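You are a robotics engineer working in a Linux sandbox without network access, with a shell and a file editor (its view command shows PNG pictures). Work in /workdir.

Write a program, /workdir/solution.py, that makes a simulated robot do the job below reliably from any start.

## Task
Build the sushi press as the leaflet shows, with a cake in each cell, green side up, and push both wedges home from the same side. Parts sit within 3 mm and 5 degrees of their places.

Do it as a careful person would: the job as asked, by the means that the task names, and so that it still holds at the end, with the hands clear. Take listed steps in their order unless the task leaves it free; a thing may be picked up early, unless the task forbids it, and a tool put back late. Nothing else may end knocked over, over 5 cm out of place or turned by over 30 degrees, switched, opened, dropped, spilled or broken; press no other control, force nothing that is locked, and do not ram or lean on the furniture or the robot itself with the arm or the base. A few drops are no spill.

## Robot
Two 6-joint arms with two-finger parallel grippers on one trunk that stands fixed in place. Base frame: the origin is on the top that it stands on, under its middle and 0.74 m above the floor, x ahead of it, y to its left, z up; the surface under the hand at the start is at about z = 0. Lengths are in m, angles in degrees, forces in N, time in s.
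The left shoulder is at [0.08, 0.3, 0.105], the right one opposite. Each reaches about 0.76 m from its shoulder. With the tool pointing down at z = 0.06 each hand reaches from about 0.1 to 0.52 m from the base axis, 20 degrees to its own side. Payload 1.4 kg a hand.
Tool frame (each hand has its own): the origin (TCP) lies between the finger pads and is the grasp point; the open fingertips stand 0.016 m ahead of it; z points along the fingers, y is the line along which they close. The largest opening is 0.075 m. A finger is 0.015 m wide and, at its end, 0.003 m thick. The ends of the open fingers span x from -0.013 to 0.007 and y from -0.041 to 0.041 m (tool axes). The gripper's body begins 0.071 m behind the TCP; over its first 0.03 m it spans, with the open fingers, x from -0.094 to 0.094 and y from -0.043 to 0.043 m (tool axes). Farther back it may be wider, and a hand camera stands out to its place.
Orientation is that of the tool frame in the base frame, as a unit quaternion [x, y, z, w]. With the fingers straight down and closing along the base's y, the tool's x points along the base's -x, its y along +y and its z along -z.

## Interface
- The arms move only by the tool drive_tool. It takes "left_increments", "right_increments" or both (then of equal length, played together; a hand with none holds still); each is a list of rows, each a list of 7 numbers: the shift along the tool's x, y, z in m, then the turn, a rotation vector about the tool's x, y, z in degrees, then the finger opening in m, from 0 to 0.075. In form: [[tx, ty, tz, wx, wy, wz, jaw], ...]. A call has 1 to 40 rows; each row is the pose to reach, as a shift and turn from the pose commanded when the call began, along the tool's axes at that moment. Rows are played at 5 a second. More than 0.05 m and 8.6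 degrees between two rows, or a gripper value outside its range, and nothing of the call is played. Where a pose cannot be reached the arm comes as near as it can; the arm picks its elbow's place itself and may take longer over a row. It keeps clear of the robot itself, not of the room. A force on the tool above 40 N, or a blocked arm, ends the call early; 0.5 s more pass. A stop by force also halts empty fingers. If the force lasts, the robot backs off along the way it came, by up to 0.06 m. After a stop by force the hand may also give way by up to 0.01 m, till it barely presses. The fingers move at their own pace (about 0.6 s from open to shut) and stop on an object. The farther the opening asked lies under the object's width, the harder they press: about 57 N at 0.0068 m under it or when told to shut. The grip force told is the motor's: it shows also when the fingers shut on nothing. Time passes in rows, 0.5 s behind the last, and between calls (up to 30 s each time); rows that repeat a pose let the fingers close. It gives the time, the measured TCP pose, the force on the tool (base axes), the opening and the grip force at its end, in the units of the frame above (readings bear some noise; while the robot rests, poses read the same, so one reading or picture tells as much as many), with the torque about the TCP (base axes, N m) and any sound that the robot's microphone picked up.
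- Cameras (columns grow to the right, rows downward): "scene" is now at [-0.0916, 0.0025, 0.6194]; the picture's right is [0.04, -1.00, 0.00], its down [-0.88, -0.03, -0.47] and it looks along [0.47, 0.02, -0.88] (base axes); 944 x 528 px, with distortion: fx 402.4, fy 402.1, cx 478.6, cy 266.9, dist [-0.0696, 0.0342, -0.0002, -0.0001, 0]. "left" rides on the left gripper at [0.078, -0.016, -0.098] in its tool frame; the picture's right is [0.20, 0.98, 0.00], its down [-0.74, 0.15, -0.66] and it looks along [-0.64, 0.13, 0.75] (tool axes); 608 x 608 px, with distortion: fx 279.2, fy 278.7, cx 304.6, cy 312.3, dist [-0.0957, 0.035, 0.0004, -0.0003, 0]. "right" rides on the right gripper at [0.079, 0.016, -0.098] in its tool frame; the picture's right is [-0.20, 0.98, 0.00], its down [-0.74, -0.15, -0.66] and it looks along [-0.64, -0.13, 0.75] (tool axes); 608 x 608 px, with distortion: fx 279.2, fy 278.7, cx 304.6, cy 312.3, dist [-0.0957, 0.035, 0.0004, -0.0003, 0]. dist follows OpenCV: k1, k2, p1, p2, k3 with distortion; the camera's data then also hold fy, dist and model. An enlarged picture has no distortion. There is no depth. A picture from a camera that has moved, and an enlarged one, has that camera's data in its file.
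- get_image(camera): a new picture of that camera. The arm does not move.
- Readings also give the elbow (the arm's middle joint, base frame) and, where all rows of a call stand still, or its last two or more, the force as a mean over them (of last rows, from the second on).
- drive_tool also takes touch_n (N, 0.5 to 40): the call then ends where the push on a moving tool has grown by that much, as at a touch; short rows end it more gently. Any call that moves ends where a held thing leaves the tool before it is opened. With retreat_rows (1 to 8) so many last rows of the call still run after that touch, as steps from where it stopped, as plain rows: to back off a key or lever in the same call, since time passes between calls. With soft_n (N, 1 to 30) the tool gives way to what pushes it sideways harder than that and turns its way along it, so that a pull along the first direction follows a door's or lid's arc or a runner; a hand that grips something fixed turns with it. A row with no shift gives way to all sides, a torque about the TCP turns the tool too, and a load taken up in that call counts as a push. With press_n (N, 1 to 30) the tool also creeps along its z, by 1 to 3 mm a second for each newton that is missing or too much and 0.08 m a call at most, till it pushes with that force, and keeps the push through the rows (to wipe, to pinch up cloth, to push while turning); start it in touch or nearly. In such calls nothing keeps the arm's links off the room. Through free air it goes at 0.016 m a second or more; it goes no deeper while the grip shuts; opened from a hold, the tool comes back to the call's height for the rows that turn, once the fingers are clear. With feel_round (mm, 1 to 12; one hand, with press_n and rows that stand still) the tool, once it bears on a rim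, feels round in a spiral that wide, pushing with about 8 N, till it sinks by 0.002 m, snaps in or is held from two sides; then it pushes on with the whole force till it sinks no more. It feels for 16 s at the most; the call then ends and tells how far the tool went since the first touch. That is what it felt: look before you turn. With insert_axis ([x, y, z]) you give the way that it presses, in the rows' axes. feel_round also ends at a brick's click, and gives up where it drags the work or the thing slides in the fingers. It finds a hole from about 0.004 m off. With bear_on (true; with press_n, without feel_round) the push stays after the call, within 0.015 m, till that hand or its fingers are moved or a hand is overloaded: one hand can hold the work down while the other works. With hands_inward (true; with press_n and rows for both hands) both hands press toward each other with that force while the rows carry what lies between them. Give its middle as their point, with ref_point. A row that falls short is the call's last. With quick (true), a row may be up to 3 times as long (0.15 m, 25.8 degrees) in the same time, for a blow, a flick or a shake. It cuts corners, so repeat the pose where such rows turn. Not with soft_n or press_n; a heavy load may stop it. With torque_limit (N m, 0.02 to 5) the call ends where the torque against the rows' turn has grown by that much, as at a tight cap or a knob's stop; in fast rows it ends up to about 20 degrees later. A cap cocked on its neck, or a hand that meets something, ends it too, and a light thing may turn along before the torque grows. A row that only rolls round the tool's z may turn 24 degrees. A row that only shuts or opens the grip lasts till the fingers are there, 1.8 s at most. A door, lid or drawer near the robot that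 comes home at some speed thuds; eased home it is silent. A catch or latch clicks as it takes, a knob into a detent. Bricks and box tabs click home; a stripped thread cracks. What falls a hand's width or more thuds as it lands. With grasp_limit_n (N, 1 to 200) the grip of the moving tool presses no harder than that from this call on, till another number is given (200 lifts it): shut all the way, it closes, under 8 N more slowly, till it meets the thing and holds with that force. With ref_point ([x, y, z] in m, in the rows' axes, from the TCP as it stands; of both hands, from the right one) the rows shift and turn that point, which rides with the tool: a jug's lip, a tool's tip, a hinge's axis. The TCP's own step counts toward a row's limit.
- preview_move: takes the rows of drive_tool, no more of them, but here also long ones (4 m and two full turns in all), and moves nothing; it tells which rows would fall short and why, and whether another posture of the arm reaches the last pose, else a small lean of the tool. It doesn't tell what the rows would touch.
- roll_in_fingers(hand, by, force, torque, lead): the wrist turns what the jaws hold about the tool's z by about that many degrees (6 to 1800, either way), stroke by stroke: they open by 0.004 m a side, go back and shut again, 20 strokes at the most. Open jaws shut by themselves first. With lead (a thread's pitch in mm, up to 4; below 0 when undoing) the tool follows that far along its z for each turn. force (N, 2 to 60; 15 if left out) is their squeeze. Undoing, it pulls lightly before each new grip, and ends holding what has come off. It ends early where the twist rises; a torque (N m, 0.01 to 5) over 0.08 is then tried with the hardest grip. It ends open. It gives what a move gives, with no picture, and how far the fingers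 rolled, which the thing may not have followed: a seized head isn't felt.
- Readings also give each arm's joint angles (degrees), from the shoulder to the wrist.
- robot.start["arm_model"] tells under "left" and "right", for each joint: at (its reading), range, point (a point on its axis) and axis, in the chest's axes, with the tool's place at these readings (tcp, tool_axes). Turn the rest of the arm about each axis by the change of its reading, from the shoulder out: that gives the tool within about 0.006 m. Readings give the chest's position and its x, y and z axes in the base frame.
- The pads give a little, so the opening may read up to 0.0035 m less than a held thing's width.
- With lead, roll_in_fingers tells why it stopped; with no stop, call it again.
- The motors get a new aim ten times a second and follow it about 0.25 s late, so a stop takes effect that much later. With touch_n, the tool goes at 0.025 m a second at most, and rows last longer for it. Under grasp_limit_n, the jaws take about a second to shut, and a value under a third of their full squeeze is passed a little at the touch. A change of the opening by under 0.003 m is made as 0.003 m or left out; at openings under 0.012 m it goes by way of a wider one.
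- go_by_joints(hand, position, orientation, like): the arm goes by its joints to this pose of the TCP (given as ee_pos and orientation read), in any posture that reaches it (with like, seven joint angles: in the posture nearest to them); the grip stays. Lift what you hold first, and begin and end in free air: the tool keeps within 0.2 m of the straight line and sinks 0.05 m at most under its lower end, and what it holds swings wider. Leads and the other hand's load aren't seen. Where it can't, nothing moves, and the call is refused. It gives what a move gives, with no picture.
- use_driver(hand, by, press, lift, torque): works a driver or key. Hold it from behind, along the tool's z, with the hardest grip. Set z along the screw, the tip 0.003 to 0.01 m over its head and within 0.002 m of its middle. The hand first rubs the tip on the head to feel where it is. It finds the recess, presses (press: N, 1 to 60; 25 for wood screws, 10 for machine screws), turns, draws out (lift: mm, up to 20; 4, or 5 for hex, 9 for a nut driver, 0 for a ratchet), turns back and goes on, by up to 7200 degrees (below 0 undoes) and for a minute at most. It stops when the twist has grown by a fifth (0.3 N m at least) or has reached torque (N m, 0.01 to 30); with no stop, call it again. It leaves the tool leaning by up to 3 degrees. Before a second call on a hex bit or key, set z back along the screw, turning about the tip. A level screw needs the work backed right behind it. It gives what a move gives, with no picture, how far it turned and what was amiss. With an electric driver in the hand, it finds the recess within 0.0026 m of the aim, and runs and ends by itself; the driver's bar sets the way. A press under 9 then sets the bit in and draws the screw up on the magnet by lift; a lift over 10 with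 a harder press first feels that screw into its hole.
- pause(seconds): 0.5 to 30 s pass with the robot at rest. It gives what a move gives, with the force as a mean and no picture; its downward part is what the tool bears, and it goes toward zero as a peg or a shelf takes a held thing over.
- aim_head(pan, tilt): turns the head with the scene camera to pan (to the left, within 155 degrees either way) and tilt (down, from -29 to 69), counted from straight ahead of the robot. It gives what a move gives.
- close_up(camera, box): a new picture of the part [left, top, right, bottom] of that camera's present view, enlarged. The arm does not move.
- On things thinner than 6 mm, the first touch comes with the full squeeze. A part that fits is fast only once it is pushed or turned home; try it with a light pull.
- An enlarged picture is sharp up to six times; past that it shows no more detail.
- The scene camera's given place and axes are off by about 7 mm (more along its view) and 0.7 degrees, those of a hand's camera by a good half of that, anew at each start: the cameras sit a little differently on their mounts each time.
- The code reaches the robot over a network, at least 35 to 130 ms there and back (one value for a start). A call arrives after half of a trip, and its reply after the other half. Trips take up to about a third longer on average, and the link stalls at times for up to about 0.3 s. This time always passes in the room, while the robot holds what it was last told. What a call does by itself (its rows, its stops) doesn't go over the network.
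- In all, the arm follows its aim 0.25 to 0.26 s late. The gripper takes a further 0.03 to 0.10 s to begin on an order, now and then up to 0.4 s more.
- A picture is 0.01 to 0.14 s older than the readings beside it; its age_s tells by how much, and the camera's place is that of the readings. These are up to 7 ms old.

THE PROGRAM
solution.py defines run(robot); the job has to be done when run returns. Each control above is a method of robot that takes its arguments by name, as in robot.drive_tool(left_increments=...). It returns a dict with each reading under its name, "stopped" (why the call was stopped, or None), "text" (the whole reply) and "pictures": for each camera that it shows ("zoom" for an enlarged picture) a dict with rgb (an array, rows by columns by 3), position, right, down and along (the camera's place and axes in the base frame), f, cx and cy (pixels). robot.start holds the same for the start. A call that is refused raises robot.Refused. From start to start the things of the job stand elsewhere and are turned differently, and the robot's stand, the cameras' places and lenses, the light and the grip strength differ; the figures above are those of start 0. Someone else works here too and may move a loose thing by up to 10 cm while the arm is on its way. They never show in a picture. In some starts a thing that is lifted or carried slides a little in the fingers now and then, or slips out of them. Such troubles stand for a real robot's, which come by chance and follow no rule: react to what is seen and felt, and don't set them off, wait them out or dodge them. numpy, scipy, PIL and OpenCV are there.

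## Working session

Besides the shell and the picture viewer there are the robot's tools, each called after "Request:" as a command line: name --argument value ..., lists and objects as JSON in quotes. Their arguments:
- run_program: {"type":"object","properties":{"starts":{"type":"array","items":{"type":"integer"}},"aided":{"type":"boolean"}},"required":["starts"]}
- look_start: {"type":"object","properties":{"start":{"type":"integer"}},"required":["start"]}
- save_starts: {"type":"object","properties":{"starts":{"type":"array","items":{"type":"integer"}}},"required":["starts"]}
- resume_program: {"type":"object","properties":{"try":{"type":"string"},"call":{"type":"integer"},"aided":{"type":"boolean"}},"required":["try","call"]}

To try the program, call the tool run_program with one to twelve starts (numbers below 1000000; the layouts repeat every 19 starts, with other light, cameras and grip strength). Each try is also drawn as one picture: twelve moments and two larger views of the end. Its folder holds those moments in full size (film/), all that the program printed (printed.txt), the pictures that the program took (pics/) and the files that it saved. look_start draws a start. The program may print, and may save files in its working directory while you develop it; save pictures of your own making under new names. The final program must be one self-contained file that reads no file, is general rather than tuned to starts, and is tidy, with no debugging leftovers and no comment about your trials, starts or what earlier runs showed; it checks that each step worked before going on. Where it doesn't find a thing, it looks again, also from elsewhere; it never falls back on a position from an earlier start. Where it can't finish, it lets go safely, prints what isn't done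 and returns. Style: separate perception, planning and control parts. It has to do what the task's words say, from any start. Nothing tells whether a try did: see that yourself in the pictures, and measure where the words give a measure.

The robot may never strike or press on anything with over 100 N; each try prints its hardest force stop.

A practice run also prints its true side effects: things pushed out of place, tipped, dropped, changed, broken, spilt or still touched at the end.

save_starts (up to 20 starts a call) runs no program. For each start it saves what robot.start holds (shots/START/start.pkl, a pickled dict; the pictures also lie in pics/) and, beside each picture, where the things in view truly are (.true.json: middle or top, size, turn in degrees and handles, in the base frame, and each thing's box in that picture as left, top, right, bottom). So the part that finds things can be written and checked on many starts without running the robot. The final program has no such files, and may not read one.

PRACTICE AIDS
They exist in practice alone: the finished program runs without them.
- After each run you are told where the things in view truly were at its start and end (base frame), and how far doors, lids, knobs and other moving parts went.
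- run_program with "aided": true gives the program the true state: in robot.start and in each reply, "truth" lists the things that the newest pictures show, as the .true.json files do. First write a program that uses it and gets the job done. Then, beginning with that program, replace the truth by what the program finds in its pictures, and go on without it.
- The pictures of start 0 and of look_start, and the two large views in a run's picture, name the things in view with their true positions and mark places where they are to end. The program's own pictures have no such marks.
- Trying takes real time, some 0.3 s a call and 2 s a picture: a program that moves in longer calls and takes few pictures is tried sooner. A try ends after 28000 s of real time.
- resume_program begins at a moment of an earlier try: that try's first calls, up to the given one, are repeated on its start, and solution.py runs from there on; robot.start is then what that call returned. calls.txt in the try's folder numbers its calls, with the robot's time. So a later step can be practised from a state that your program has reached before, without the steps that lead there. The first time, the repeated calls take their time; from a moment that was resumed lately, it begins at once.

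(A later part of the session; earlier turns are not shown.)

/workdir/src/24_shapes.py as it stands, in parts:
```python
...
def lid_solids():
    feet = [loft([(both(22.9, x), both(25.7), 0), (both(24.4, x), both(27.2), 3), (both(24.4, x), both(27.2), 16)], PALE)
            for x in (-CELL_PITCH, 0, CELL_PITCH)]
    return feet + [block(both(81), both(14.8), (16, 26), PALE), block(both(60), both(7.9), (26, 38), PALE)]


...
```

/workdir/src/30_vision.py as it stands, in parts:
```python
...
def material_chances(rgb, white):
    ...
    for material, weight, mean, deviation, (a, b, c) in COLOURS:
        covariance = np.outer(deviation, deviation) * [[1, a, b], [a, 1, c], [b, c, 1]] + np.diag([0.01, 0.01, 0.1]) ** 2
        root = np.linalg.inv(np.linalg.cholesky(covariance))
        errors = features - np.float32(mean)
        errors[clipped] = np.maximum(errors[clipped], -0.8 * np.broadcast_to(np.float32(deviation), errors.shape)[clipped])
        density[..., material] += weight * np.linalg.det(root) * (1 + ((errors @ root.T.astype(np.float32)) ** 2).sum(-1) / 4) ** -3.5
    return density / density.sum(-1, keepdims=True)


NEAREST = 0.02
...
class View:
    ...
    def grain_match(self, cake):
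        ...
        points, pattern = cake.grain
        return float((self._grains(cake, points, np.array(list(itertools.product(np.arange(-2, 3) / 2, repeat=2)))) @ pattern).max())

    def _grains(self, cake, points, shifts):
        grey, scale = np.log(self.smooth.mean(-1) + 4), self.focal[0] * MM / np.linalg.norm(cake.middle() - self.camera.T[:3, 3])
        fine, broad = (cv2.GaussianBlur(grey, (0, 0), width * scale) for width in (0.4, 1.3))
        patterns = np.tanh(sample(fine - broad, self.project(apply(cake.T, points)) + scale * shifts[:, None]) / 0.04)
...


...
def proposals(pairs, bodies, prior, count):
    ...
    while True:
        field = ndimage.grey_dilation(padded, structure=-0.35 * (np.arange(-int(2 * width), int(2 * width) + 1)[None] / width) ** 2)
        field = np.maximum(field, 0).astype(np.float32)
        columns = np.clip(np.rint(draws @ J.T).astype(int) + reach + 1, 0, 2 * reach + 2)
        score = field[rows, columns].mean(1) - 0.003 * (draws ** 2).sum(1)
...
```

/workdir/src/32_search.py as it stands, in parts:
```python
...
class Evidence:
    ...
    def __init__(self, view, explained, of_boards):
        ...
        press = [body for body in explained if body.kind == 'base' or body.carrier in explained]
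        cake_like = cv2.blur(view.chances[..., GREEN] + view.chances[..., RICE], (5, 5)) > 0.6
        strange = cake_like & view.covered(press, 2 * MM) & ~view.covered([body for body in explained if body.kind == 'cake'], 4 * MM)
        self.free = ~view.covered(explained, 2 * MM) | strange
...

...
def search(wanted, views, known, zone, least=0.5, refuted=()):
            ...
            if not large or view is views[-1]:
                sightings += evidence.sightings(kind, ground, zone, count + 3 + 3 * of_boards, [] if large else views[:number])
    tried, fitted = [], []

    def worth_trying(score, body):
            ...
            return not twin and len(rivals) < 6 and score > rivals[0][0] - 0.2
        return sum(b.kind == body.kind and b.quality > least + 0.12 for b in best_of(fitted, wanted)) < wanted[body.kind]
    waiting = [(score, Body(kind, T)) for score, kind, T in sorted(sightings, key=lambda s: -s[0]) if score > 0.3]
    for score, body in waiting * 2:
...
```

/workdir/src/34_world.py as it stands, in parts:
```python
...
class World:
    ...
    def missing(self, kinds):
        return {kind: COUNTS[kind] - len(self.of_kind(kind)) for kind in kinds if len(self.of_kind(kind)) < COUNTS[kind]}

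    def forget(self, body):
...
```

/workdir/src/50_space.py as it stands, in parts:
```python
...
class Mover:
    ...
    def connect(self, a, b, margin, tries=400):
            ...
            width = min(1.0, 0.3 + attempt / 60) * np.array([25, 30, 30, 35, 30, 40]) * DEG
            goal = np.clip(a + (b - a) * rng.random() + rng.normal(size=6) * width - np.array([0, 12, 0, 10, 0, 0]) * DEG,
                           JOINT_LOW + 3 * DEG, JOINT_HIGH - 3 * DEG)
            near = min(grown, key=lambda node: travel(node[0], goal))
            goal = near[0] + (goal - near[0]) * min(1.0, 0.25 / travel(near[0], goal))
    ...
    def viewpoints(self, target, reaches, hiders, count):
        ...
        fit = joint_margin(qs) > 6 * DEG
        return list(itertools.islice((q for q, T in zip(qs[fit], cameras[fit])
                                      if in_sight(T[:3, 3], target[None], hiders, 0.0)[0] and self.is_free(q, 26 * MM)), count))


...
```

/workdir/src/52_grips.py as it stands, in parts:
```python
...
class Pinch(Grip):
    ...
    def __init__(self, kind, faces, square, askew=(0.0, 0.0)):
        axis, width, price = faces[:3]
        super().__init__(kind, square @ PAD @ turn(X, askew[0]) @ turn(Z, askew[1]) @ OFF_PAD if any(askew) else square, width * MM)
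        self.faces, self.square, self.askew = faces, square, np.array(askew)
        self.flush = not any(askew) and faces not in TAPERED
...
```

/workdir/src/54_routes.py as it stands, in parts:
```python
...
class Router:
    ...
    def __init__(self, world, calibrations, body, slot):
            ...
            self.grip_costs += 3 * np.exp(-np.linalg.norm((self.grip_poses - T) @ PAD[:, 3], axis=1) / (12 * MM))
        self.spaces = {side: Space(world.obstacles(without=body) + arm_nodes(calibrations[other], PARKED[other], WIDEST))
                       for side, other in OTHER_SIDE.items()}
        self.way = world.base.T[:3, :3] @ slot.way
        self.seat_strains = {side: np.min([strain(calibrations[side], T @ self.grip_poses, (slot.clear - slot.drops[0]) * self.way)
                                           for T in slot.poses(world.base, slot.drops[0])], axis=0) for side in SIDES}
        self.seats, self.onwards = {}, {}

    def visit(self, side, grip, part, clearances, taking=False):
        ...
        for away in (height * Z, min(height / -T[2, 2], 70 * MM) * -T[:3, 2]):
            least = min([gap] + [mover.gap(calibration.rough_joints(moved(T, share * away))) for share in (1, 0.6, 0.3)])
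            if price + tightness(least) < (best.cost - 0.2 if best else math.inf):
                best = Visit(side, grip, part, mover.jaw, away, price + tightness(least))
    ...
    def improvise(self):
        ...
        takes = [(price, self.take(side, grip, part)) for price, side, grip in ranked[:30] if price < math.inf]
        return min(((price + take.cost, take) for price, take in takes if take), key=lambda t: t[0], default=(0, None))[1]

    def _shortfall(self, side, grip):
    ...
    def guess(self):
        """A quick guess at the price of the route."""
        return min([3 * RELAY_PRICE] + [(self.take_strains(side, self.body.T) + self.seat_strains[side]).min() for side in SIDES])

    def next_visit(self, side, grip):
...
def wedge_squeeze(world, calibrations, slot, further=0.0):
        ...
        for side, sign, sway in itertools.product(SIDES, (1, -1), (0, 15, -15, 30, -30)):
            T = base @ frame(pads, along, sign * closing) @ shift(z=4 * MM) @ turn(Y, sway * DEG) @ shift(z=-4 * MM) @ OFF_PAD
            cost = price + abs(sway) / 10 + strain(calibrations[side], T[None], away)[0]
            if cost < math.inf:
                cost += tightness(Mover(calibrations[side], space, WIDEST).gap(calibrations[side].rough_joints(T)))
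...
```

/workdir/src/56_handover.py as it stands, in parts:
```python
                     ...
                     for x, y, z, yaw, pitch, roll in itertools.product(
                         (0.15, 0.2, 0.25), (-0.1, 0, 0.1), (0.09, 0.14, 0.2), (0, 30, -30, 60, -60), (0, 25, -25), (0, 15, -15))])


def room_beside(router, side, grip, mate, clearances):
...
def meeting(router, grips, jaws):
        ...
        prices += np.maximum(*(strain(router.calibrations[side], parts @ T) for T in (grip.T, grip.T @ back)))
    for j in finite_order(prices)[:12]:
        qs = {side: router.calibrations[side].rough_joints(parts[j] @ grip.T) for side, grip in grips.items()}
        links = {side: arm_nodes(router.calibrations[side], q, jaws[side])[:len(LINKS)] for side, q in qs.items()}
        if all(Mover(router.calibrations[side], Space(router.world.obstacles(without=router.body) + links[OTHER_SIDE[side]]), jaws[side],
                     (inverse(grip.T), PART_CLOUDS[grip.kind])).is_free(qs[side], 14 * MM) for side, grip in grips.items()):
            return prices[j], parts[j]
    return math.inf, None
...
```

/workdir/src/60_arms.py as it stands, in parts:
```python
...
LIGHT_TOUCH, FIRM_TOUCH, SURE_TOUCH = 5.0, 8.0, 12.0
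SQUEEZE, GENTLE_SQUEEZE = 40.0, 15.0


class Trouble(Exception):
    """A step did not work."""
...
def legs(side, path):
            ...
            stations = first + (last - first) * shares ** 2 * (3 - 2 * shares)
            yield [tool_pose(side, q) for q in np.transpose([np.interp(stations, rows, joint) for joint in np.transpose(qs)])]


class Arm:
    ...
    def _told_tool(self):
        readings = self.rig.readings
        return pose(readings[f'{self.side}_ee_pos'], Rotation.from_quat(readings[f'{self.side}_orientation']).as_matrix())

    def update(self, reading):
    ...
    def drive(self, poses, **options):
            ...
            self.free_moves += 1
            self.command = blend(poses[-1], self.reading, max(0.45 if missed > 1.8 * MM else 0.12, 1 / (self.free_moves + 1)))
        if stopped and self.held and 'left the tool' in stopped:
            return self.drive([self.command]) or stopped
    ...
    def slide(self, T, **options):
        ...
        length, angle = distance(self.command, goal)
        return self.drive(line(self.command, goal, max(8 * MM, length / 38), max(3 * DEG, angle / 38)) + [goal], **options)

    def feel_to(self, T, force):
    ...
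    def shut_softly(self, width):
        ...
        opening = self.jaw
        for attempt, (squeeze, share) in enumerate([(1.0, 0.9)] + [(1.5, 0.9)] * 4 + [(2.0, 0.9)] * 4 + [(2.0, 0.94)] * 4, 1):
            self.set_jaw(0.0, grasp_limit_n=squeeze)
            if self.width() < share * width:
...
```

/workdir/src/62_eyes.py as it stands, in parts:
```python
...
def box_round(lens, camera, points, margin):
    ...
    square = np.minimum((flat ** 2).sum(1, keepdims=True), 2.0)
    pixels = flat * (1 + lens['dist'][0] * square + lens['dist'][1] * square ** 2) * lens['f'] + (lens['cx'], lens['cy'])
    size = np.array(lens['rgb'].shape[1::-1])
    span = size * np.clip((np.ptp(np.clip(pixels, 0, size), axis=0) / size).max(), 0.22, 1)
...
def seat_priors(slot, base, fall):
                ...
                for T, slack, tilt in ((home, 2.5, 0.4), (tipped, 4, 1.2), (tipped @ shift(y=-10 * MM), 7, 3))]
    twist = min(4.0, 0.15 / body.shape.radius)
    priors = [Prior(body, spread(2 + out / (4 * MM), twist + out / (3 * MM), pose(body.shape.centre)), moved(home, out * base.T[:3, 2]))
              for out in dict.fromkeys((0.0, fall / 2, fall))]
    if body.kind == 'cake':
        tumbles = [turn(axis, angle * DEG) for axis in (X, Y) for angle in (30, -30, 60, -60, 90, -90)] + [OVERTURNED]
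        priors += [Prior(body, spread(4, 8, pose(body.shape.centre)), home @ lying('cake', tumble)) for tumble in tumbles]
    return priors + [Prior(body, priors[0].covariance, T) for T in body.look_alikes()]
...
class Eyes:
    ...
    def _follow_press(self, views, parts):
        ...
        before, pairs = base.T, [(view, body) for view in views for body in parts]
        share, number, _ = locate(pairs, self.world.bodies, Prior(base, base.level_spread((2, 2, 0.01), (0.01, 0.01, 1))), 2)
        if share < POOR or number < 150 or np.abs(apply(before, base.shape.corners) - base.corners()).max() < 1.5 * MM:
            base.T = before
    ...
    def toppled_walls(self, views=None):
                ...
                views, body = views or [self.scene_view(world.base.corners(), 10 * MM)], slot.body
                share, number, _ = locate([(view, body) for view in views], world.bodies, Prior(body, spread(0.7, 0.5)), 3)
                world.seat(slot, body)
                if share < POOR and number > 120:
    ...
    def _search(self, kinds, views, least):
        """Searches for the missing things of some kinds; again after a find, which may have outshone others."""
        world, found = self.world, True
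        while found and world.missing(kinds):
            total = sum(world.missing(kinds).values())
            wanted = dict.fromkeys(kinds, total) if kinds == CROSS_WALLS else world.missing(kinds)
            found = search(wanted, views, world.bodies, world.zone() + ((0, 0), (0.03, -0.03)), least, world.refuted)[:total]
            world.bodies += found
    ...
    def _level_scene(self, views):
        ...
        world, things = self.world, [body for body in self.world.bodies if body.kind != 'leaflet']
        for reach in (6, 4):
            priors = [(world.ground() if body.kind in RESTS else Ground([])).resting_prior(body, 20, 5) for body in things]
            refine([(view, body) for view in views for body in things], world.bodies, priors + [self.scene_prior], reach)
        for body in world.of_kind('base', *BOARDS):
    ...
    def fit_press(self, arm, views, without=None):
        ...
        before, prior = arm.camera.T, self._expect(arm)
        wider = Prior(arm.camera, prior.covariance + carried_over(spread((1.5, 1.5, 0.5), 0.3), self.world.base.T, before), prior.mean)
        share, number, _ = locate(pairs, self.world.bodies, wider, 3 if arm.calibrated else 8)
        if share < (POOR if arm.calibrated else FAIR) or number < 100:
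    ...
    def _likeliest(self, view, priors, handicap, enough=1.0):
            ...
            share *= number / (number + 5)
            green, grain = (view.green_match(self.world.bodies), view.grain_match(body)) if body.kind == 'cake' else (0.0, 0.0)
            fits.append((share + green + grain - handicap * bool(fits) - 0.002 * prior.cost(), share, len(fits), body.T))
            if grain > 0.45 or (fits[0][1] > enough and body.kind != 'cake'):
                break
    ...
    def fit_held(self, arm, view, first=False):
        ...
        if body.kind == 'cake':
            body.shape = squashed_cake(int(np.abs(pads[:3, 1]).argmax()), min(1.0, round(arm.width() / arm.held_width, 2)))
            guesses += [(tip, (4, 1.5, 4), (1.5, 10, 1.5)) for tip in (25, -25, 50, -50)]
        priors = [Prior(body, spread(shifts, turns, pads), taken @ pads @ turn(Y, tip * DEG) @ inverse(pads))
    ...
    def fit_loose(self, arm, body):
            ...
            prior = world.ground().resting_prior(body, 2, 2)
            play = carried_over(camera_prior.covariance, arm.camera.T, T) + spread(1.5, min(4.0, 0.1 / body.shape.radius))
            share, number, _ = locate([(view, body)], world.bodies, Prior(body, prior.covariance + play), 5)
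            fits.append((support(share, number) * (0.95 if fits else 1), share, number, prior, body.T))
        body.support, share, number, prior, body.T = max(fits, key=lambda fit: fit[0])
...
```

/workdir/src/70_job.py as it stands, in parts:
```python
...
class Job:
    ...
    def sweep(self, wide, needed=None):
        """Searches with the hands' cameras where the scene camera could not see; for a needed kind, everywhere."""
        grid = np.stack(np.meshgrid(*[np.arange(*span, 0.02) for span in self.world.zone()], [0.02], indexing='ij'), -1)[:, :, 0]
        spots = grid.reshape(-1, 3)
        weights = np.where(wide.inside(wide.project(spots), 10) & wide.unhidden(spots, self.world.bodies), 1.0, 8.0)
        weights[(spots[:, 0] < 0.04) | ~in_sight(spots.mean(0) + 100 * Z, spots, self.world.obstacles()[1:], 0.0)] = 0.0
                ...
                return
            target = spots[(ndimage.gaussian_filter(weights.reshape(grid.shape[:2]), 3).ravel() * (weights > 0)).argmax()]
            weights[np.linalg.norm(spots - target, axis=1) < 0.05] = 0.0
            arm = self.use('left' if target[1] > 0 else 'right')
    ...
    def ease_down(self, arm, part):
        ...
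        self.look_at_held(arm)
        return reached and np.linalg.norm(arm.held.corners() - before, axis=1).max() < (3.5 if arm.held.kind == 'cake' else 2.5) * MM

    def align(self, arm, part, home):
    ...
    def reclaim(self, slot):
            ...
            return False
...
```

```bash
cd /workdir && python3 - <<'EOF'
import sys; sys.path.insert(0,'dev'); from ed import *
sub('src/24_shapes.py','''    feet = [loft([(both(22.9, x), both(25.7), 0), (both(24.4, x), both(27.2), 3), (both(24.4, x), both(27.2), 16)], PALE)
            for x in (-CELL_PITCH, 0, CELL_PITCH)]
''','''    layers = ((22.9, 25.7, 0), (24.4, 27.2, 3), (24.4, 27.2, 16))
    feet = [loft([(both(wide, x), both(deep), z) for wide, deep, z in layers], PALE)
            for x in (-CELL_PITCH, 0, CELL_PITCH)]
''')
sub('src/30_vision.py','''        covariance = np.outer(deviation, deviation) * [[1, a, b], [a, 1, c], [b, c, 1]] + np.diag([0.01, 0.01, 0.1]) ** 2
        root = np.linalg.inv(np.linalg.cholesky(covariance))
        errors = features - np.float32(mean)
        errors[clipped] = np.maximum(errors[clipped], -0.8 * np.broadcast_to(np.float32(deviation), errors.shape)[clipped])
        density[..., material] += weight * np.linalg.det(root) * (1 + ((errors @ root.T.astype(np.float32)) ** 2).sum(-1) / 4) ** -3.5
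''','''        covariance = np.outer(deviation, deviation) * [[1, a, b], [a, 1, c], [b, c, 1]]
        root = np.linalg.inv(np.linalg.cholesky(covariance + np.diag([0.01, 0.01, 0.1]) ** 2))
        errors = features - np.float32(mean)
        least = -0.8 * np.broadcast_to(np.float32(deviation), errors.shape)
        errors[clipped] = np.maximum(errors[clipped], least[clipped])
        squares = ((errors @ root.T.astype(np.float32)) ** 2).sum(-1)
        density[..., material] += weight * np.linalg.det(root) * (1 + squares / 4) ** -3.5
''','''        return float((self._grains(cake, points, np.array(list(itertools.product(np.arange(-2, 3) / 2, repeat=2)))) @ pattern).max())
''','''        shifts = np.array(list(itertools.product(np.arange(-2, 3) / 2, repeat=2)))
        return float((self._grains(cake, points, shifts) @ pattern).max())
''','''        grey, scale = np.log(self.smooth.mean(-1) + 4), self.focal[0] * MM / np.linalg.norm(cake.middle() - self.camera.T[:3, 3])
''','''        grey = np.log(self.smooth.mean(-1) + 4)
        scale = self.focal[0] * MM / np.linalg.norm(cake.middle() - self.camera.T[:3, 3])
''','''        field = ndimage.grey_dilation(padded, structure=-0.35 * (np.arange(-int(2 * width), int(2 * width) + 1)[None] / width) ** 2)
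        field = np.maximum(field, 0).astype(np.float32)
''','''        falloff = -0.35 * (np.arange(-int(2 * width), int(2 * width) + 1)[None] / width) ** 2
        field = np.maximum(ndimage.grey_dilation(padded, structure=falloff), 0).astype(np.float32)
''')
sub('src/32_search.py','''        cake_like = cv2''','''        cakes = [body for body in explained if body.kind == 'cake']
        cake_like = cv2''',"~view.covered([body for body in explained if body.kind == 'cake'], 4 * MM)","~view.covered(cakes, 4 * MM)",
'''                sightings += evidence.sightings(kind, ground, zone, count + 3 + 3 * of_boards, [] if large else views[:number])
''','''                earlier = [] if large else views[:number]
                sightings += evidence.sightings(kind, ground, zone, count + 3 + 3 * of_boards, earlier)
''','''        return sum(b.kind == body.kind and b.quality > least + 0.12 for b in best_of(fitted, wanted)) < wanted[body.kind]
''','''        clear = [b for b in best_of(fitted, wanted) if b.kind == body.kind and b.quality > least + 0.12]
        return len(clear) < wanted[body.kind]
''')
sub('src/34_world.py','''        return {kind: COUNTS[kind] - len(self.of_kind(kind)) for kind in kinds if len(self.of_kind(kind)) < COUNTS[kind]}
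''','''        return {kind: lack for kind in kinds if (lack := COUNTS[kind] - len(self.of_kind(kind))) > 0}
''')
sub('src/50_space.py','''            goal = np.clip(a + (b - a) * rng.random() + rng.normal(size=6) * width - np.array([0, 12, 0, 10, 0, 0]) * DEG,
                           JOINT_LOW + 3 * DEG, JOINT_HIGH - 3 * DEG)
''','''            goal = a + (b - a) * rng.random() + rng.normal(size=6) * width - np.array([0, 12, 0, 10, 0, 0]) * DEG
            goal = np.clip(goal, JOINT_LOW + 3 * DEG, JOINT_HIGH - 3 * DEG)
''','''        return list(itertools.islice((q for q, T in zip(qs[fit], cameras[fit])
                                      if in_sight(T[:3, 3], target[None], hiders, 0.0)[0] and self.is_free(q, 26 * MM)), count))
''','''        good = (q for q, T in zip(qs[fit], cameras[fit])
                if in_sight(T[:3, 3], target[None], hiders, 0.0)[0] and self.is_free(q, 26 * MM))
        return list(itertools.islice(good, count))
''')
sub('src/52_grips.py','''        super().__init__(kind, square @ PAD @ turn(X, askew[0]) @ turn(Z, askew[1]) @ OFF_PAD if any(askew) else square, width * MM)
''','''        T = square @ PAD @ turn(X, askew[0]) @ turn(Z, askew[1]) @ OFF_PAD if any(askew) else square
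        super().__init__(kind, T, width * MM)
''')
sub('src/54_routes.py','''        self.spaces = {side: Space(world.obstacles(without=body) + arm_nodes(calibrations[other], PARKED[other], WIDEST))
''','''        obstacles = world.obstacles(without=body)
        self.spaces = {side: Space(obstacles + arm_nodes(calibrations[other], PARKED[other], WIDEST))
''','''        self.seat_strains = {side: np.min([strain(calibrations[side], T @ self.grip_poses, (slot.clear - slot.drops[0]) * self.way)
                                           for T in slot.poses(world.base, slot.drops[0])], axis=0) for side in SIDES}
''','''        places, out = slot.poses(world.base, slot.drops[0]), (slot.clear - slot.drops[0]) * self.way
        self.seat_strains = {side: np.min([strain(calibrations[side], T @ self.grip_poses, out) for T in places], 0)
                             for side in SIDES}
''','''            least = min([gap] + [mover.gap(calibration.rough_joints(moved(T, share * away))) for share in (1, 0.6, 0.3)])
''','''            least = min(gap, *(mover.gap(calibration.rough_joints(moved(T, share * away))) for share in (1, 0.6, 0.3)))
''','''        return min(((price + take.cost, take) for price, take in takes if take), key=lambda t: t[0], default=(0, None))[1]
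''','''        return cheapest((math.inf, None), *((price + take.cost, take) for price, take in takes if take))[1]
''','''        return min([3 * RELAY_PRICE] + [(self.take_strains(side, self.body.T) + self.seat_strains[side]).min() for side in SIDES])
''','''        prices = [(self.take_strains(side, self.body.T) + self.seat_strains[side]).min() for side in SIDES]
        return min(3 * RELAY_PRICE, *prices)
''','''            T = base @ frame(pads, along, sign * closing) @ shift(z=4 * MM) @ turn(Y, sway * DEG) @ shift(z=-4 * MM) @ OFF_PAD
''','''            T = base @ frame(pads, along, sign * closing)
            T = T @ shift(z=4 * MM) @ turn(Y, sway * DEG) @ shift(z=-4 * MM) @ OFF_PAD
''')
sub('src/56_handover.py','''                         (0.15, 0.2, 0.25), (-0.1, 0, 0.1), (0.09, 0.14, 0.2), (0, 30, -30, 60, -60), (0, 25, -25), (0, 15, -15))])
''','''                         (0.15, 0.2, 0.25), (-0.1, 0, 0.1), (0.09, 0.14, 0.2),
                         (0, 30, -30, 60, -60), (0, 25, -25), (0, 15, -15))])
''','''    for j in finite_order(prices)[:12]:
''','''    obstacles = router.world.obstacles(without=router.body)
    for j in finite_order(prices)[:12]:
''','''        if all(Mover(router.calibrations[side], Space(router.world.obstacles(without=router.body) + links[OTHER_SIDE[side]]), jaws[side],
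                     (inverse(grip.T), PART_CLOUDS[grip.kind])).is_free(qs[side], 14 * MM) for side, grip in grips.items()):
''','''        if all(Mover(router.calibrations[side], Space(obstacles + links[OTHER_SIDE[side]]), jaws[side],
                     (inverse(grip.T), PART_CLOUDS[grip.kind])).is_free(qs[side], 14 * MM)
               for side, grip in grips.items()):
''')
sub('src/60_arms.py','''            yield [tool_pose(side, q) for q in np.transpose([np.interp(stations, rows, joint) for joint in np.transpose(qs)])]
''','''            joints = [np.interp(stations, rows, joint) for joint in np.transpose(qs)]
            yield [tool_pose(side, q) for q in np.transpose(joints)]
''','''        readings = self.rig.readings
        return pose(readings[f'{self.side}_ee_pos'], Rotation.from_quat(readings[f'{self.side}_orientation']).as_matrix())
''','''        position, quaternion = (self.rig.readings[f'{self.side}_{name}'] for name in ('ee_pos', 'orientation'))
        return pose(position, Rotation.from_quat(quaternion).as_matrix())
''','''            self.command = blend(poses[-1], self.reading, max(0.45 if missed > 1.8 * MM else 0.12, 1 / (self.free_moves + 1)))
''','''            trust = max(0.45 if missed > 1.8 * MM else 0.12, 1 / (self.free_moves + 1))
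            self.command = blend(poses[-1], self.reading, trust)
''','''        return self.drive(line(self.command, goal, max(8 * MM, length / 38), max(3 * DEG, angle / 38)) + [goal], **options)
''','''        poses = line(self.command, goal, max(8 * MM, length / 38), max(3 * DEG, angle / 38))
        return self.drive(poses + [goal], **options)
''','''        for attempt, (squeeze, share) in enumerate([(1.0, 0.9)] + [(1.5, 0.9)] * 4 + [(2.0, 0.9)] * 4 + [(2.0, 0.94)] * 4, 1):
''','''        for attempt, (squeeze, share) in enumerate(SOFT_GRIPS, 1):
''','''SQUEEZE, GENTLE_SQUEEZE = 40.0, 15.0
''','''SQUEEZE, GENTLE_SQUEEZE = 40.0, 15.0
# The squeezes that are tried on a cake, each with the share of its width under which the grip counts as firm.
SOFT_GRIPS = [(1.0, 0.9)] + [(1.5, 0.9)] * 4 + [(2.0, 0.9)] * 4 + [(2.0, 0.94)] * 4
''')
sub('src/62_eyes.py','''    pixels = flat * (1 + lens['dist'][0] * square + lens['dist'][1] * square ** 2) * lens['f'] + (lens['cx'], lens['cy'])
''','''    bent = flat * (1 + lens['dist'][0] * square + lens['dist'][1] * square ** 2)
    pixels = bent * lens['f'] + (lens['cx'], lens['cy'])
''','''    twist = min(4.0, 0.15 / body.shape.radius)
    priors = [Prior(body, spread(2 + out / (4 * MM), twist + out / (3 * MM), pose(body.shape.centre)), moved(home, out * base.T[:3, 2]))
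''','''    twist, middle = min(4.0, 0.15 / body.shape.radius), pose(body.shape.centre)
    priors = [Prior(body, spread(2 + out / (4 * MM), twist + out / (3 * MM), middle), moved(home, out * base.T[:3, 2]))
''','spread(4, 8, pose(body.shape.centre))','spread(4, 8, middle)',
'''        share, number, _ = locate(pairs, self.world.bodies, Prior(base, base.level_spread((2, 2, 0.01), (0.01, 0.01, 1))), 2)
''','''        prior = Prior(base, base.level_spread((2, 2, 0.01), (0.01, 0.01, 1)))
        share, number, _ = locate(pairs, self.world.bodies, prior, 2)
''','''                share, number, _ = locate([(view, body) for view in views], world.bodies, Prior(body, spread(0.7, 0.5)), 3)
''','''                prior = Prior(body, spread(0.7, 0.5))
                share, number, _ = locate([(view, body) for view in views], world.bodies, prior, 3)
''','''        world, found = self.world, True
''','''        world, zone, found = self.world, self.world.zone() + ((0, 0), (0.03, -0.03)), True
''','world.bodies, world.zone() + ((0, 0), (0.03, -0.03)), least','world.bodies, zone, least',
'''        for reach in (6, 4):
''','''        pairs = [(view, body) for view in views for body in things]
        for reach in (6, 4):
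''','refine([(view, body) for view in views for body in things], world.bodies,','refine(pairs, world.bodies,',
'''        wider = Prior(arm.camera, prior.covariance + carried_over(spread((1.5, 1.5, 0.5), 0.3), self.world.base.T, before), prior.mean)
''','''        play = carried_over(spread((1.5, 1.5, 0.5), 0.3), self.world.base.T, before)
        wider = Prior(arm.camera, prior.covariance + play, prior.mean)
''','''            green, grain = (view.green_match(self.world.bodies), view.grain_match(body)) if body.kind == 'cake' else (0.0, 0.0)
            fits.append((share + green + grain - handicap * bool(fits) - 0.002 * prior.cost(), share, len(fits), body.T))
''','''            green = view.green_match(self.world.bodies) if body.kind == 'cake' else 0.0
            grain = view.grain_match(body)
            merit = share + green + grain - handicap * bool(fits) - 0.002 * prior.cost()
            fits.append((merit, share, len(fits), body.T))
''','''            body.shape = squashed_cake(int(np.abs(pads[:3, 1]).argmax()), min(1.0, round(arm.width() / arm.held_width, 2)))
''','''            squeezed = min(1.0, round(arm.width() / arm.held_width, 2))
            body.shape = squashed_cake(int(np.abs(pads[:3, 1]).argmax()), squeezed)
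''','''            play = carried_over(camera_prior.covariance, arm.camera.T, T) + spread(1.5, min(4.0, 0.1 / body.shape.radius))
''','''            play = carried_over(camera_prior.covariance, arm.camera.T, T)
            play = play + spread(1.5, min(4.0, 0.1 / body.shape.radius))
''')
sub('src/70_job.py','''        grid = np.stack(np.meshgrid(*[np.arange(*span, 0.02) for span in self.world.zone()], [0.02], indexing='ij'), -1)[:, :, 0]
        spots = grid.reshape(-1, 3)
''','''        xs, ys = (np.arange(*span, 0.02) for span in self.world.zone())
        spots = np.array(list(itertools.product(xs, ys, [0.02])))
''','''            target = spots[(ndimage.gaussian_filter(weights.reshape(grid.shape[:2]), 3).ravel() * (weights > 0)).argmax()]
''','''            promise = ndimage.gaussian_filter(weights.reshape(len(xs), len(ys)), 3).ravel()
            target = spots[(promise * (weights > 0)).argmax()]
''','''        return reached and np.linalg.norm(arm.held.corners() - before, axis=1).max() < (3.5 if arm.held.kind == 'cake' else 2.5) * MM
''','''        displaced = np.linalg.norm(arm.held.corners() - before, axis=1).max()
        return reached and displaced < (3.5 if arm.held.kind == 'cake' else 2.5) * MM
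''','''        fallen = world.missing([slot.kind]) and world.lost_at is not None and slot.is_near(world.base, world.lost_at, 0.1)
''','''        lost = world.missing([slot.kind]) and world.lost_at is not None
        fallen = lost and slot.is_near(world.base, world.lost_at, 0.1)
''')
EOF
grep -n "grain = \|grain=" src/32_search.py | head -3; python3 dev/wrap.py write | grep -c . ; python3 dev/wrap.py; awk 'length>120' src/*.py | wc -l; cat dev/replay.py | head -40
```

```text
22:    rested, failed_grips, thickness, grain = (), (), 0.0, None
44
0
# replays a logged try offline with the present code, till the calls diverge:  python3 dev/replay.py runs/NNN [loose]
import sys,os,glob,pickle
os.environ['REPLAY']='1'
d=os.path.abspath(glob.glob(sys.argv[1]+'*')[0]); os.makedirs('/tmp/replay',exist_ok=True); os.system('rm -rf /tmp/replay/*'); os.chdir('/tmp/replay')
for f in sorted(glob.glob('/workdir/src/*.py'))+['/workdir/dev/tail.py']: exec(compile(open(f).read(),f,'exec'))
def calls(d):
    f=open(d+'/calls.pkl','rb')
    while True:
        try: name,kw,rep=pickle.load(f)
        except EOFError: return
        for p in rep['pictures'].values(): p['rgb']=cv2.imdecode(p['rgb'],-1)
        yield name,kw,rep
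class End(BaseException): pass
class Replay:
    class Refused(Exception): pass
    def __init__(s): s.it=calls(d); s.start=next(s.it)[2]
    def __getattr__(s,name):
        def f(**kw):
            n,k,rep=next(s.it,(None,None,None))
            if n!=name or set(k)!=set(kw) or _n[0]>=int(os.environ.get('STOP',1e9)): L('diverged',n,name); raise End
            return rep
        return f
if __name__=='__main__':
    try: run(Replay())
    except End: pass
```

```bash
cd /workdir && cat src/32_search.py
```

```text
# ======================================================================================
# Perception: searching pictures for things
# ======================================================================================
MAIN_MATERIAL = {'base': PALE, 'mould board': BOARD, 'cake board': BOARD, 'cake': GREEN, 'bar': ORANGE, 'wedge': DARK}
SEARCH_ROUNDS = (('base',), ('mould board', 'cake board'), ('long wall', 'lid', 'bar', 'cake'),
                 ('end wall', 'divider'), ('wedge',))
BOARDS, CROSS_WALLS = SEARCH_ROUNDS[1], SEARCH_ROUNDS[3]
# Colours are matched to plain shapes, of which no part hides another.
PLAIN_SHAPES = {**SHAPES, 'cake': Shape([block(both(22.3), both(24.6), zs, material)
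                                         for zs, material in (((0, 23), RICE), ((23, 29), GREEN))], 2 * MM)}
# Turns about its middle that leave a thing's outline much the same.
LOOK_ALIKES = {**dict.fromkeys(('long wall', 'end wall', 'divider'), [OVERTURNED]),
               'cake': [turn(Z, 90 * DEG)], 'wedge': [ON_END, inverse(ON_END)]}


class Body(Node):
    """A thing on the table, with the poses in which it was set down and the grips (tool poses) that failed on it.

    Of a cross wall, `thickness` sums up what speaks for an end wall (above 0) or for a divider.
    Of a held cake, `grain` is how its rice looked.
    """
    rested, failed_grips, thickness, grain = (), (), 0.0, None

    def __init__(self, kind, T):
        super().__init__(T, SHAPES[kind])
        self.kind, self.agreement, self.support, self.quality = kind, 0.0, 0.0, 0.0

    def middle(self):
        return apply(self.T, self.shape.centre)

    def corners(self):
        return apply(self.T, self.shape.corners)

    def look_alikes(self):
        middle = pose(self.shape.centre)
        return [self.T @ middle @ flip @ inverse(middle) for flip in LOOK_ALIKES.get(self.kind, ())]

    def level_spread(self, shifts, turns):
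        """A covariance with deviations along and round the world's axes, at the thing's middle."""
        return spread(shifts, turns, inverse(self.T) @ pose(self.middle()))


class Ground:
    """The height of what is known to stand on the table."""

    def __init__(self, bodies):
        self.bodies = list(bodies)

    def height(self, spots):
        spots = np.c_[np.asarray(spots)[:, :2], np.zeros(len(spots))]
        eye, heights = np.r_[spots[:, :2].mean(0), 100.0], np.zeros(len(spots))
        for body in self.bodies:
            heights = np.maximum(heights, eye[2] * (1 - body.shape.entry(body.T, eye, spots)[0]))
        return heights

    def lift(self, body, eye):
        """Draws a body toward the eye till it no longer sinks into the ground; False if there was no need."""
        points, toward = apply(body.T, body.shape.face_points), (eye - body.middle()) / (eye - body.middle())[2]
        for rise in np.arange(14) * MM:
            raised = points + rise * toward
            if (self.height(raised) - raised[:, 2] > 1.5 * MM).mean() < 0.02:
                body.T = moved(body.T, (rise + MM * (rise > 0)) * toward)
                return rise > 0
        return False

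    def resting_prior(self, body, slack, twist):
        """Keeps a body flat on what is under it, unless that is uneven. It may slide by slack (mm) and twist."""
        middle, up = body.middle(), body.T[:3, np.abs(body.T[2, :3]).argmax()]
        lean = skew(up * np.sign(up[2])) @ Z
        level = pose(middle, rotation(lean)) @ pose(-middle) @ body.T
        corners = apply(level, body.shape.corners)
        bottom = corners[:, 2].min()
        feet = corners[corners[:, 2] < bottom + 3 * MM]
        heights = self.height(np.vstack([middle, feet + 0.08 * (middle - feet)]))
        if np.ptp(heights) < 2 * MM and np.linalg.norm(lean) < 7 * DEG and abs(heights[0] - bottom) < 12 * MM:
            play = 3 if body.kind == 'wedge' else 0.5
            return Prior(body, body.level_spread((slack, slack, 0.6), (play, play, twist)),
                         moved(level, (heights[0] - bottom) * Z))
        play = min(8.0, 0.3 / body.shape.radius)
        return Prior(body, body.level_spread((slack + 1, slack + 1, 4), (play, play, twist)))


class Evidence:
    """How each pixel of a view speaks for or against a material.

    What is explained says nothing, but a cake may lie on the press.
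    Of the boards, the parts that may lie on them say nothing.
    """

    def __init__(self, view, explained, of_boards):
        self.view = view
        press = [body for body in explained if body.kind == 'base' or body.carrier in explained]
        cakes = [body for body in explained if body.kind == 'cake']
        cake_like = cv2.blur(view.chances[..., GREEN] + view.chances[..., RICE], (5, 5)) > 0.6
        strange = cake_like & view.covered(press, 2 * MM) & ~view.covered(cakes, 4 * MM)
        self.free = ~view.covered(explained, 2 * MM) | strange
        chances = view.chances.copy()
        if of_boards:
            self.free &= chances[..., [PALE, ORANGE, GREEN]].sum(-1) < 0.5
            chances[..., BOARD] += chances[..., DARK]
        self.free[[0, -1]], self.free[:, [0, -1]] = False, False
        self.within, self.beside = (np.vstack(np.moveaxis(layers, -1, 0) * self.free)
                                    for layers in ((chances + view.likeness) / 2 - 0.5, 0.5 - chances))

    def score(self, shape, turns, spots, margin, detail):
        """For poses given as rotations and positions: how well the colours fit in the outline and just beyond it."""
        view, camera, height = self.view, self.view.camera.T, len(self.free)
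        turns, spots = camera[:3, :3].T @ turns, apply(inverse(camera), spots)
        eyes = np.float32(-(spots[:, None] @ turns)[:, 0])
        lens = np.array([[view.focal[0], 0, view.middle[0]], [0, view.focal[1], view.middle[1]], [0, 0, 2]])
        turns, spots = np.float32(lens @ turns), np.float32(spots @ lens.T)

        def facing(points, normals):
            return eyes @ np.float32(normals.T) - np.float32((points * normals).sum(1))

        def mean(layers, points, materials, weights):
            u, v, w = (spots[:, k, None] + turns[..., k, :] @ np.float32(points.T) for k in range(3))
            w = np.maximum(w, np.float32(1e-3))
            values = cv2.remap(layers, u / w, np.clip(v / w, 0, height - 1) + np.float32(materials * height),
                               cv2.INTER_NEAREST)
            return np.einsum('ij,ij->i', values, weights) / (weights.sum(1) + 1e-9)
        points, normals = shape.face_points[:detail], shape.face_normals[:detail]
        inside = mean(self.within, points, shape.face_materials[:detail], np.maximum(facing(points, normals), 0))
        rim = np.nonzero(shape.convex)[0]
        rim = rim[::max(1, round(0.8 * len(rim) / detail))]
        points, normals = shape.points[rim], shape.normals[rim]
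        outline = np.float32(facing(points, normals[:, 0]) * facing(points, normals[:, 1]) < 0)
        outward = normals.sum(1) / np.linalg.norm(normals.sum(1), axis=1, keepdims=True)
        return inside + mean(self.beside, points + margin * outward, shape.flank_materials[rim, 0], outline)

    def seeds(self, kind, height, ground, zone, spacing, sharper):
        """Spots of the zone where a thing's middle, at that height, would show near pixels of its colour."""
        view = self.view
        coloured = (view.chances[..., MAIN_MATERIAL.get(kind, PALE)] > 0.5) & self.free
        coloured = cv2.morphologyEx(coloured.astype(np.uint8), cv2.MORPH_OPEN, np.ones((2, 2), np.uint8))
        grid = np.stack(np.meshgrid(*[np.arange(low, high, spacing) for low, high in zone], [0.0]), -1).reshape(-1, 3)
        grid = grid[view.inside(view.project(grid + height * Z), -60)]
        for other in sharper:
            grid = grid[~other.inside(other.project(grid + height * Z), 50)]
        if not len(grid) or not coloured.any():
            return grid[:0]
        grid[:, 2] = ground.height(grid)
        on_press = grid[:, 2] > (SLAB_TOP + 2) * MM
        if on_press.any():
            grid[on_press, 2] = np.max([ground.height(grid[on_press] + k * 8 * MM * X) for k in range(-3, 4)], axis=0)
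        away = cv2.distanceTransform(1 - coloured, cv2.DIST_L2, 3)[..., None] * 2
        pixels, depth = view.project(grid + height * Z), np.linalg.norm(grid - view.camera.T[:3, 3], axis=1)
        reach = {'base': 12, 'cake': 22, 'mould board': 70, 'cake board': 70}.get(kind, 3) * MM
        return grid[view.inside(pixels) & (view.look_up(away, pixels, 0) * depth / view.focal[0] < reach)][:30000]

    def sightings(self, kind, ground, zone, most, sharper):
        """The poses that the colours suggest where no sharper view shows, each with its score."""
        shape, rng, found = PLAIN_SHAPES[kind], np.random.default_rng(0), []
        spacing = 15 * MM if kind in BOARDS else 10 * MM if kind == 'base' else 5.5 * MM
        margin, step = 0.6 * spacing, min(15 * DEG, 2 * spacing / shape.radius)
        for rest, turns in RESTS.get(kind, [(UPRIGHT, 0)]):
            T = lying(kind, rest)
            coloured = apply(T, shape.face_points[shape.face_materials == MAIN_MATERIAL.get(kind, PALE)])
            seeds = self.seeds(kind, np.median(coloured[:, 2]), ground, zone, spacing, sharper)
            if not len(seeds):
                continue
            yaws = np.arange(0, math.pi if kind != 'wedge' and abs(rest[2, 2]) > 0.9 else 2 * math.pi, step)
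            scores = np.array([self.score(shape, P[:3, :3], seeds + P[:3, 3], margin, 64)
                               for P in (turn(Z, yaw) @ T for yaw in yaws)])
            for _ in range(most):
                i, j = np.unravel_index(scores.argmax(), scores.shape)
                if scores[i, j] < 0.2:
                    break
                spot, yaw = seeds[j], yaws[i]
                for width, slip in ((0.6, 0), (0.15, 0.3), (0.25, 0)):
                    spots = spot + rng.normal(size=(120, 3)) * width * spacing * np.array([1, 1, 0])
                    spots += np.outer(rng.normal(size=120) * slip * shape.radius, (math.cos(yaw), math.sin(yaw), 0))
                    angles = yaw + rng.normal(size=120) * width * step
                    spins = Rotation.from_rotvec(np.outer(angles, Z)).as_matrix()
                    tried = self.score(shape, spins @ T[:3, :3], spots + spins @ T[:3, 3], 0.6 * margin, 150)
                    spot, yaw = spots[tried.argmax()], angles[tried.argmax()]
                found.append((float(tried.max()) - 0.03 * (turns > 0), kind, lying(kind, rest, spot, yaw)))
                alike = np.abs(np.angle(np.exp(2j * math.pi * (yaws - yaws[i]) / (yaws[-1] + step)))) < 50 * DEG
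                alike |= kind == 'cake'
                scores[np.ix_(alike, np.linalg.norm(seeds - seeds[j], axis=1) < 0.45 * shape.radius)] = -1
        return found


def overlap(a, b):
    """Whether two bodies claim the same space."""
    def inside(one, other):
        points = apply(inverse(other.T) @ one.T, one.shape.face_points)
        return ((points > other.shape.low - 2 * MM) & (points < other.shape.high + 2 * MM)).all(1).mean()
    return max(inside(a, b), inside(b, a)) > 0.25


def times_refuted(body, refuted):
    return sum(other.kind == body.kind and overlap(body, other) for other in refuted)


def rate(body, views, known, ground, score, slack=2):
    """Fits a sighted body to the pictures' edges, on what is under it, and notes how good a find it is."""
    for _ in range(2):
        prior = ground.resting_prior(body, slack + 0.02 * body.shape.radius / MM,
                                     np.clip(0.25 / body.shape.radius, 2.2, 6.0))
        body.agreement, number, _ = locate([(view, body) for view in views], known + [body], prior, 2)
        if body.agreement < 0.3 or not ground.lift(body, views[0].camera.T[:3, 3]):
            break
    body.quality = (0.75 * body.agreement + 0.25 * score) * number / (number + 8)
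    body.support = support(body.agreement, number)
    return body


def aslant(body, views, known):
    """A body like one that fits poorly lying flat, fitted as if it leant on something."""
    rival, lean = Body(body.kind, moved(body.T, 3 * MM * Z)), min(14.0, 0.75 / body.shape.radius)
    prior = Prior(rival, rival.level_spread((3, 3, 4), (lean, lean, 4)))
    rival.agreement, number, _ = locate([(view, rival) for view in views], known + [rival], prior, 4)
    rival.support = support(rival.agreement, number)
    return rival if rival.agreement > max(body.agreement + 0.1, 0.6) and rival.support > body.support else body


def end_shift(body, views, bodies, reach):
    """The shift along a long thing that brings its ends to where they show. Its long edges would agree anywhere."""
    start, pairs, gains = body.T, [(view, body) for view in views], {}
    for along in np.arange(-reach, reach + MM, 2 * MM):
        body.T = start @ shift(x=along)
        gains[along] = support(*agreement(trace_all(pairs, bodies, 4, 2000), 2.0)) - abs(along) / (4 * MM)
    body.T = start
    return shift(x=max(gains, key=gains.get))


def search(wanted, views, known, zone, least=0.5, refuted=()):
    """Looks for things, given as {kind: how many}, that the known bodies don't explain. Gives the new bodies.

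    The last view is the widest; large things are sighted in that one alone, small ones in the first that shows them.
    A find counts less where the like of it has been refuted before.
    """
    ground, sightings = Ground(b for b in known if b.kind in ('base',) + BOARDS or b.carrier in known), []
    of_boards = bool(wanted.keys() & BOARDS)
    for number, view in enumerate(views):
        evidence = Evidence(view, [b for b in known if b.kind not in BOARDS or of_boards], of_boards)
        for kind, count in wanted.items():
            large = SHAPES[kind].radius > 75 * MM
            if not large or view is views[-1]:
                earlier = [] if large else views[:number]
                sightings += evidence.sightings(kind, ground, zone, count + 3 + 3 * of_boards, earlier)
    tried, fitted = [], []

    def worth_trying(score, body):
        rivals = [(s, other) for s, other in tried if overlap(body, other)]
        twin = any(other.kind == body.kind and np.less(distance(body.T, other.T @ flip), (10 * MM, 20 * DEG)).all()
                   for _, other in rivals for flip in symmetries(body.kind))
        if rivals:
            return not twin and len(rivals) < 6 and score > rivals[0][0] - 0.2
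        clear = [b for b in best_of(fitted, wanted) if b.kind == body.kind and b.quality > least + 0.12]
        return len(clear) < wanted[body.kind]
    waiting = [(score, Body(kind, T)) for score, kind, T in sorted(sightings, key=lambda s: -s[0]) if score > 0.3]
    for score, body in waiting * 2:
        if body.agreement or not worth_trying(score, body):
            continue
        tried.append((score, Body(body.kind, body.T)))
        rate(body, views, known, ground, score)
        if body.kind in ('long wall', 'lid', 'bar') and 0.33 < body.agreement < 0.7 and abs(body.T[2, 0]) < 0.5:
            if body.agreement < 0.5:
                rate(body, views, known, ground, score, slack=7)
            slid = Body(body.kind, body.T @ end_shift(body, sharpest(views, body), known + [body], 50 * MM))
            body = max(body, rate(slid, views, known, ground, score), key=lambda b: b.support)
        if body.kind == 'cake' and score > 0.55 or body.agreement > 0.35:
            twins = [rate(Body(body.kind, T), views, known, ground, score) for T in body.look_alikes()]
            body = max([body] + twins, key=lambda b: b.support)
        if body.kind in RESTS and body.quality < least and body.agreement > 0.3 and score > 0.5:
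            body = aslant(body, views, known)
            body.quality = least + 0.02 if body.agreement > 0.7 else 0.0
        on_end = body.kind == 'end wall' and abs(body.T[2, 0]) > 0.9
        body.quality -= (times_refuted(body, refuted) + 1.5 * on_end) / 10
        if body.quality > least:
            fitted.append(body)
    return best_of(fitted, wanted)


def sharpest(views, body):
    """The first of the views that shows all of a body, as a list."""
    return [next((view for view in views if view.inside(view.project(body.corners())).all()), views[-1])]


def best_of(bodies, wanted):
    chosen = []
    for body in sorted(bodies, key=lambda b: -b.quality):
        if sum(b.kind == body.kind for b in chosen) < wanted[body.kind] and not any(overlap(body, b) for b in chosen):
            chosen.append(body)
    return chosen


def symmetries(kind):
    return [np.eye(4)] if kind == 'wedge' else [np.eye(4), turn(Z, math.pi)]
```

```bash
cd /workdir && python3 - <<'EOF'
import sys; sys.path.insert(0,'dev'); from ed import *
s=open('src/32_search.py').read()
a=s.index("        rate(body, views, known, ground, score)\n        if body.kind in ('long wall'"); b=s.index("        on_end = body.kind")
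block=s[a:b]
s=s[:a]+"        body = examine(body, score, views, known, ground, least)\n"+s[b:]
helper='def examine(body, score, views, known, ground, least):\n    """The best fit for a sighting: as it was sighted, shifted along itself, turned into a look-alike, or leaning."""\n'+''.join(l[4:]+'\n' for l in block.rstrip('\n').split('\n'))+'    return body\n\n\n'
s=s.replace('def search(wanted',helper+'def search(wanted')
s=s.replace('''    waiting = [(score, Body(kind, T))''','''
    waiting = [(score, Body(kind, T))''').replace('''    for score, body in waiting * 2:
''','''    for score, body in waiting * 2:  # The second pass takes up what finds since displaced had kept out.
'''.replace('The second pass takes up what finds since displaced had kept out.','Twice: a find that kept a sighting out may have been displaced.'))
s=s.replace('''            return np.einsum('ij,ij->i', values, weights) / (weights.sum(1) + 1e-9)
''','''            return np.einsum('ij,ij->i', values, weights) / (weights.sum(1) + 1e-9)

''')
open('src/32_search.py','w').write(s)
EOF
cat src/30_vision.py | sed -n 1,470p | grep -n '#\|"""\|^def \|^class \|    def ' | cut -c1-130 | head -120
```

```text
2:# ======================================================================================
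3:# Perception: pictures, and fitting shapes to their edges
4:# ======================================================================================
5:class Node:
6:    """Something whose pose is estimated: a camera, or a body with a shape. It may ride on another node."""
8:    def __init__(self, local, shape=None, carrier=None):
12:    def T(self):
16:    def T(self, T):
19:    def ride_on(self, carrier):
25:def told_pose(picture):
30:# Colour of each material against the table's: mean, deviation and correlations of log(R/G), log(G/B) and log(G).
31:# Pale wood looks warmer in the shade of other wood.
46:# How little the colour of a polished material says in a camera that may face the window.
50:def material_chances(rgb, white):
51:    """For each pixel, the chance of each material. An overexposed red or green may be brighter than it reads."""
71:def cut_at_camera(corners):
72:    """Corners for the part of a convex solid that lies well in front of the camera."""
78:class View:
79:    """An enlarged picture, the camera node that took it, and the parts of the robot that hid things in it."""
81:    def __init__(self, picture, camera, screens, slack, glare=False):
91:    def table_colour(self):
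92:        """The table's colour: the least warm of the larger areas in front of the robot. None if too little shows."""
102:    def classify(self, white, bodies):
103:        """Tells the materials by their colour against the table's; on a board, dark wood against the board's."""
116:    def look_up(self, layers, pixels, which):
121:    def covered(self, bodies, margin):
122:        """The coarse pixels that the robot or these bodies cover."""
135:    def pixels(self, local):
138:    def project(self, points):
141:    def inside(self, pixels, border=3):
144:    def shows(self, body):
147:    def rays(self, pixels):
151:    def on_level(self, pixels, height):
155:    def unhidden(self, points, bodies):
161:    def materials_toward(self, points, bodies):
162:        """The material of the first body that each ray through the points meets."""
170:    def green_match(self, bodies):
171:        """How much of the green that the picture or the bodies show is common to both."""
178:    def grain_of(self, cake):
179:        """The points of a cake's rice that show here, in its own frame, and the pattern of its grains at them."""
187:    def grain_match(self, cake):
188:        """How well the grains once seen on a cake show again at its pose, give or take a millimetre."""
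195:    def _grains(self, cake, points, shifts):
204:def in_the_way(nodes, eye, points):
205:    """The nodes that the rays from the eye through the points may meet."""
215:def in_sight(eye, points, nodes, grow):
216:    """Which points the nodes, grown by that much, leave in sight of the eye."""
223:def sample(image, pixels):
232:class Trace:
233:    """The visible edge points of one body in one view, and the picture's edges near them."""
235:    def __init__(self, view, body, bodies, most=700):
253:    def _rounded(self, rays):
254:        """Where the edges show, as they are a little rounded: outlines where the rays graze them, creases midway."""
264:    def _frame(self):
265:        """Each point's pixel, the edge's direction there and its pixels to the mm."""
272:    def _expect(self, bodies):
273:        """What should show on the inner and on the outer side of each point."""
283:    def _colour_weights(self, grid):
284:        """How well the colours on both sides of each place across the edge suit it."""
292:    def measure(self, reach):
293:        """Looks across each edge point, that many pixels both ways."""
314:    def linearise(self):
315:        """How far each point has moved across its edge, and how that changes with the pose of each node concerned."""
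328:    def weights(self):
329:        """What each point counts. The edges of a cake's stalks may show one upon another, and then count once."""
335:    def pull(self, gone, width):
336:        """The offset to the likely edge of each point, and how far it is to be trusted."""
343:def spread(shifts, turns, about=None):
344:    """The covariance of a pose from deviations (mm, degrees) along and round the axes of a frame given in its own."""
349:def adjoint(T):
355:class Prior:
356:    """What is known of a node's pose beforehand."""
358:    def __init__(self, node, covariance, mean=None):
362:    def error(self):
365:    def cost(self):
369:def noise(trace):
370:    """The deviation of one edge point in pixels, widened because neighbours err alike."""
375:def adjust(traces, priors, widths):
376:    """Moves the nodes that have a prior till the edges fit; gives each node's covariance."""
398:def trace_all(pairs, bodies, reach, most=700):
406:def agreement(traces, width=1.2):
407:    """The share of the edge points that lie on an edge of the picture, and their number."""
415:def support(share, number):
416:    """How many more edge points agree than would by chance. This tells poses apart that have most edges in common."""
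420:def refine(pairs, bodies, priors, reach=6):
421:    """Fits from a good start. Pairs are (view, body); bodies are all that may hide others."""
427:def proposals(pairs, bodies, prior, count):
428:    """The likeliest distinct poses of one node within its prior."""
461:def locate(pairs, bodies, prior, count=3):
462:    """Finds one node within its prior; gives the agreement, the number of edge points and the covariance."""
```

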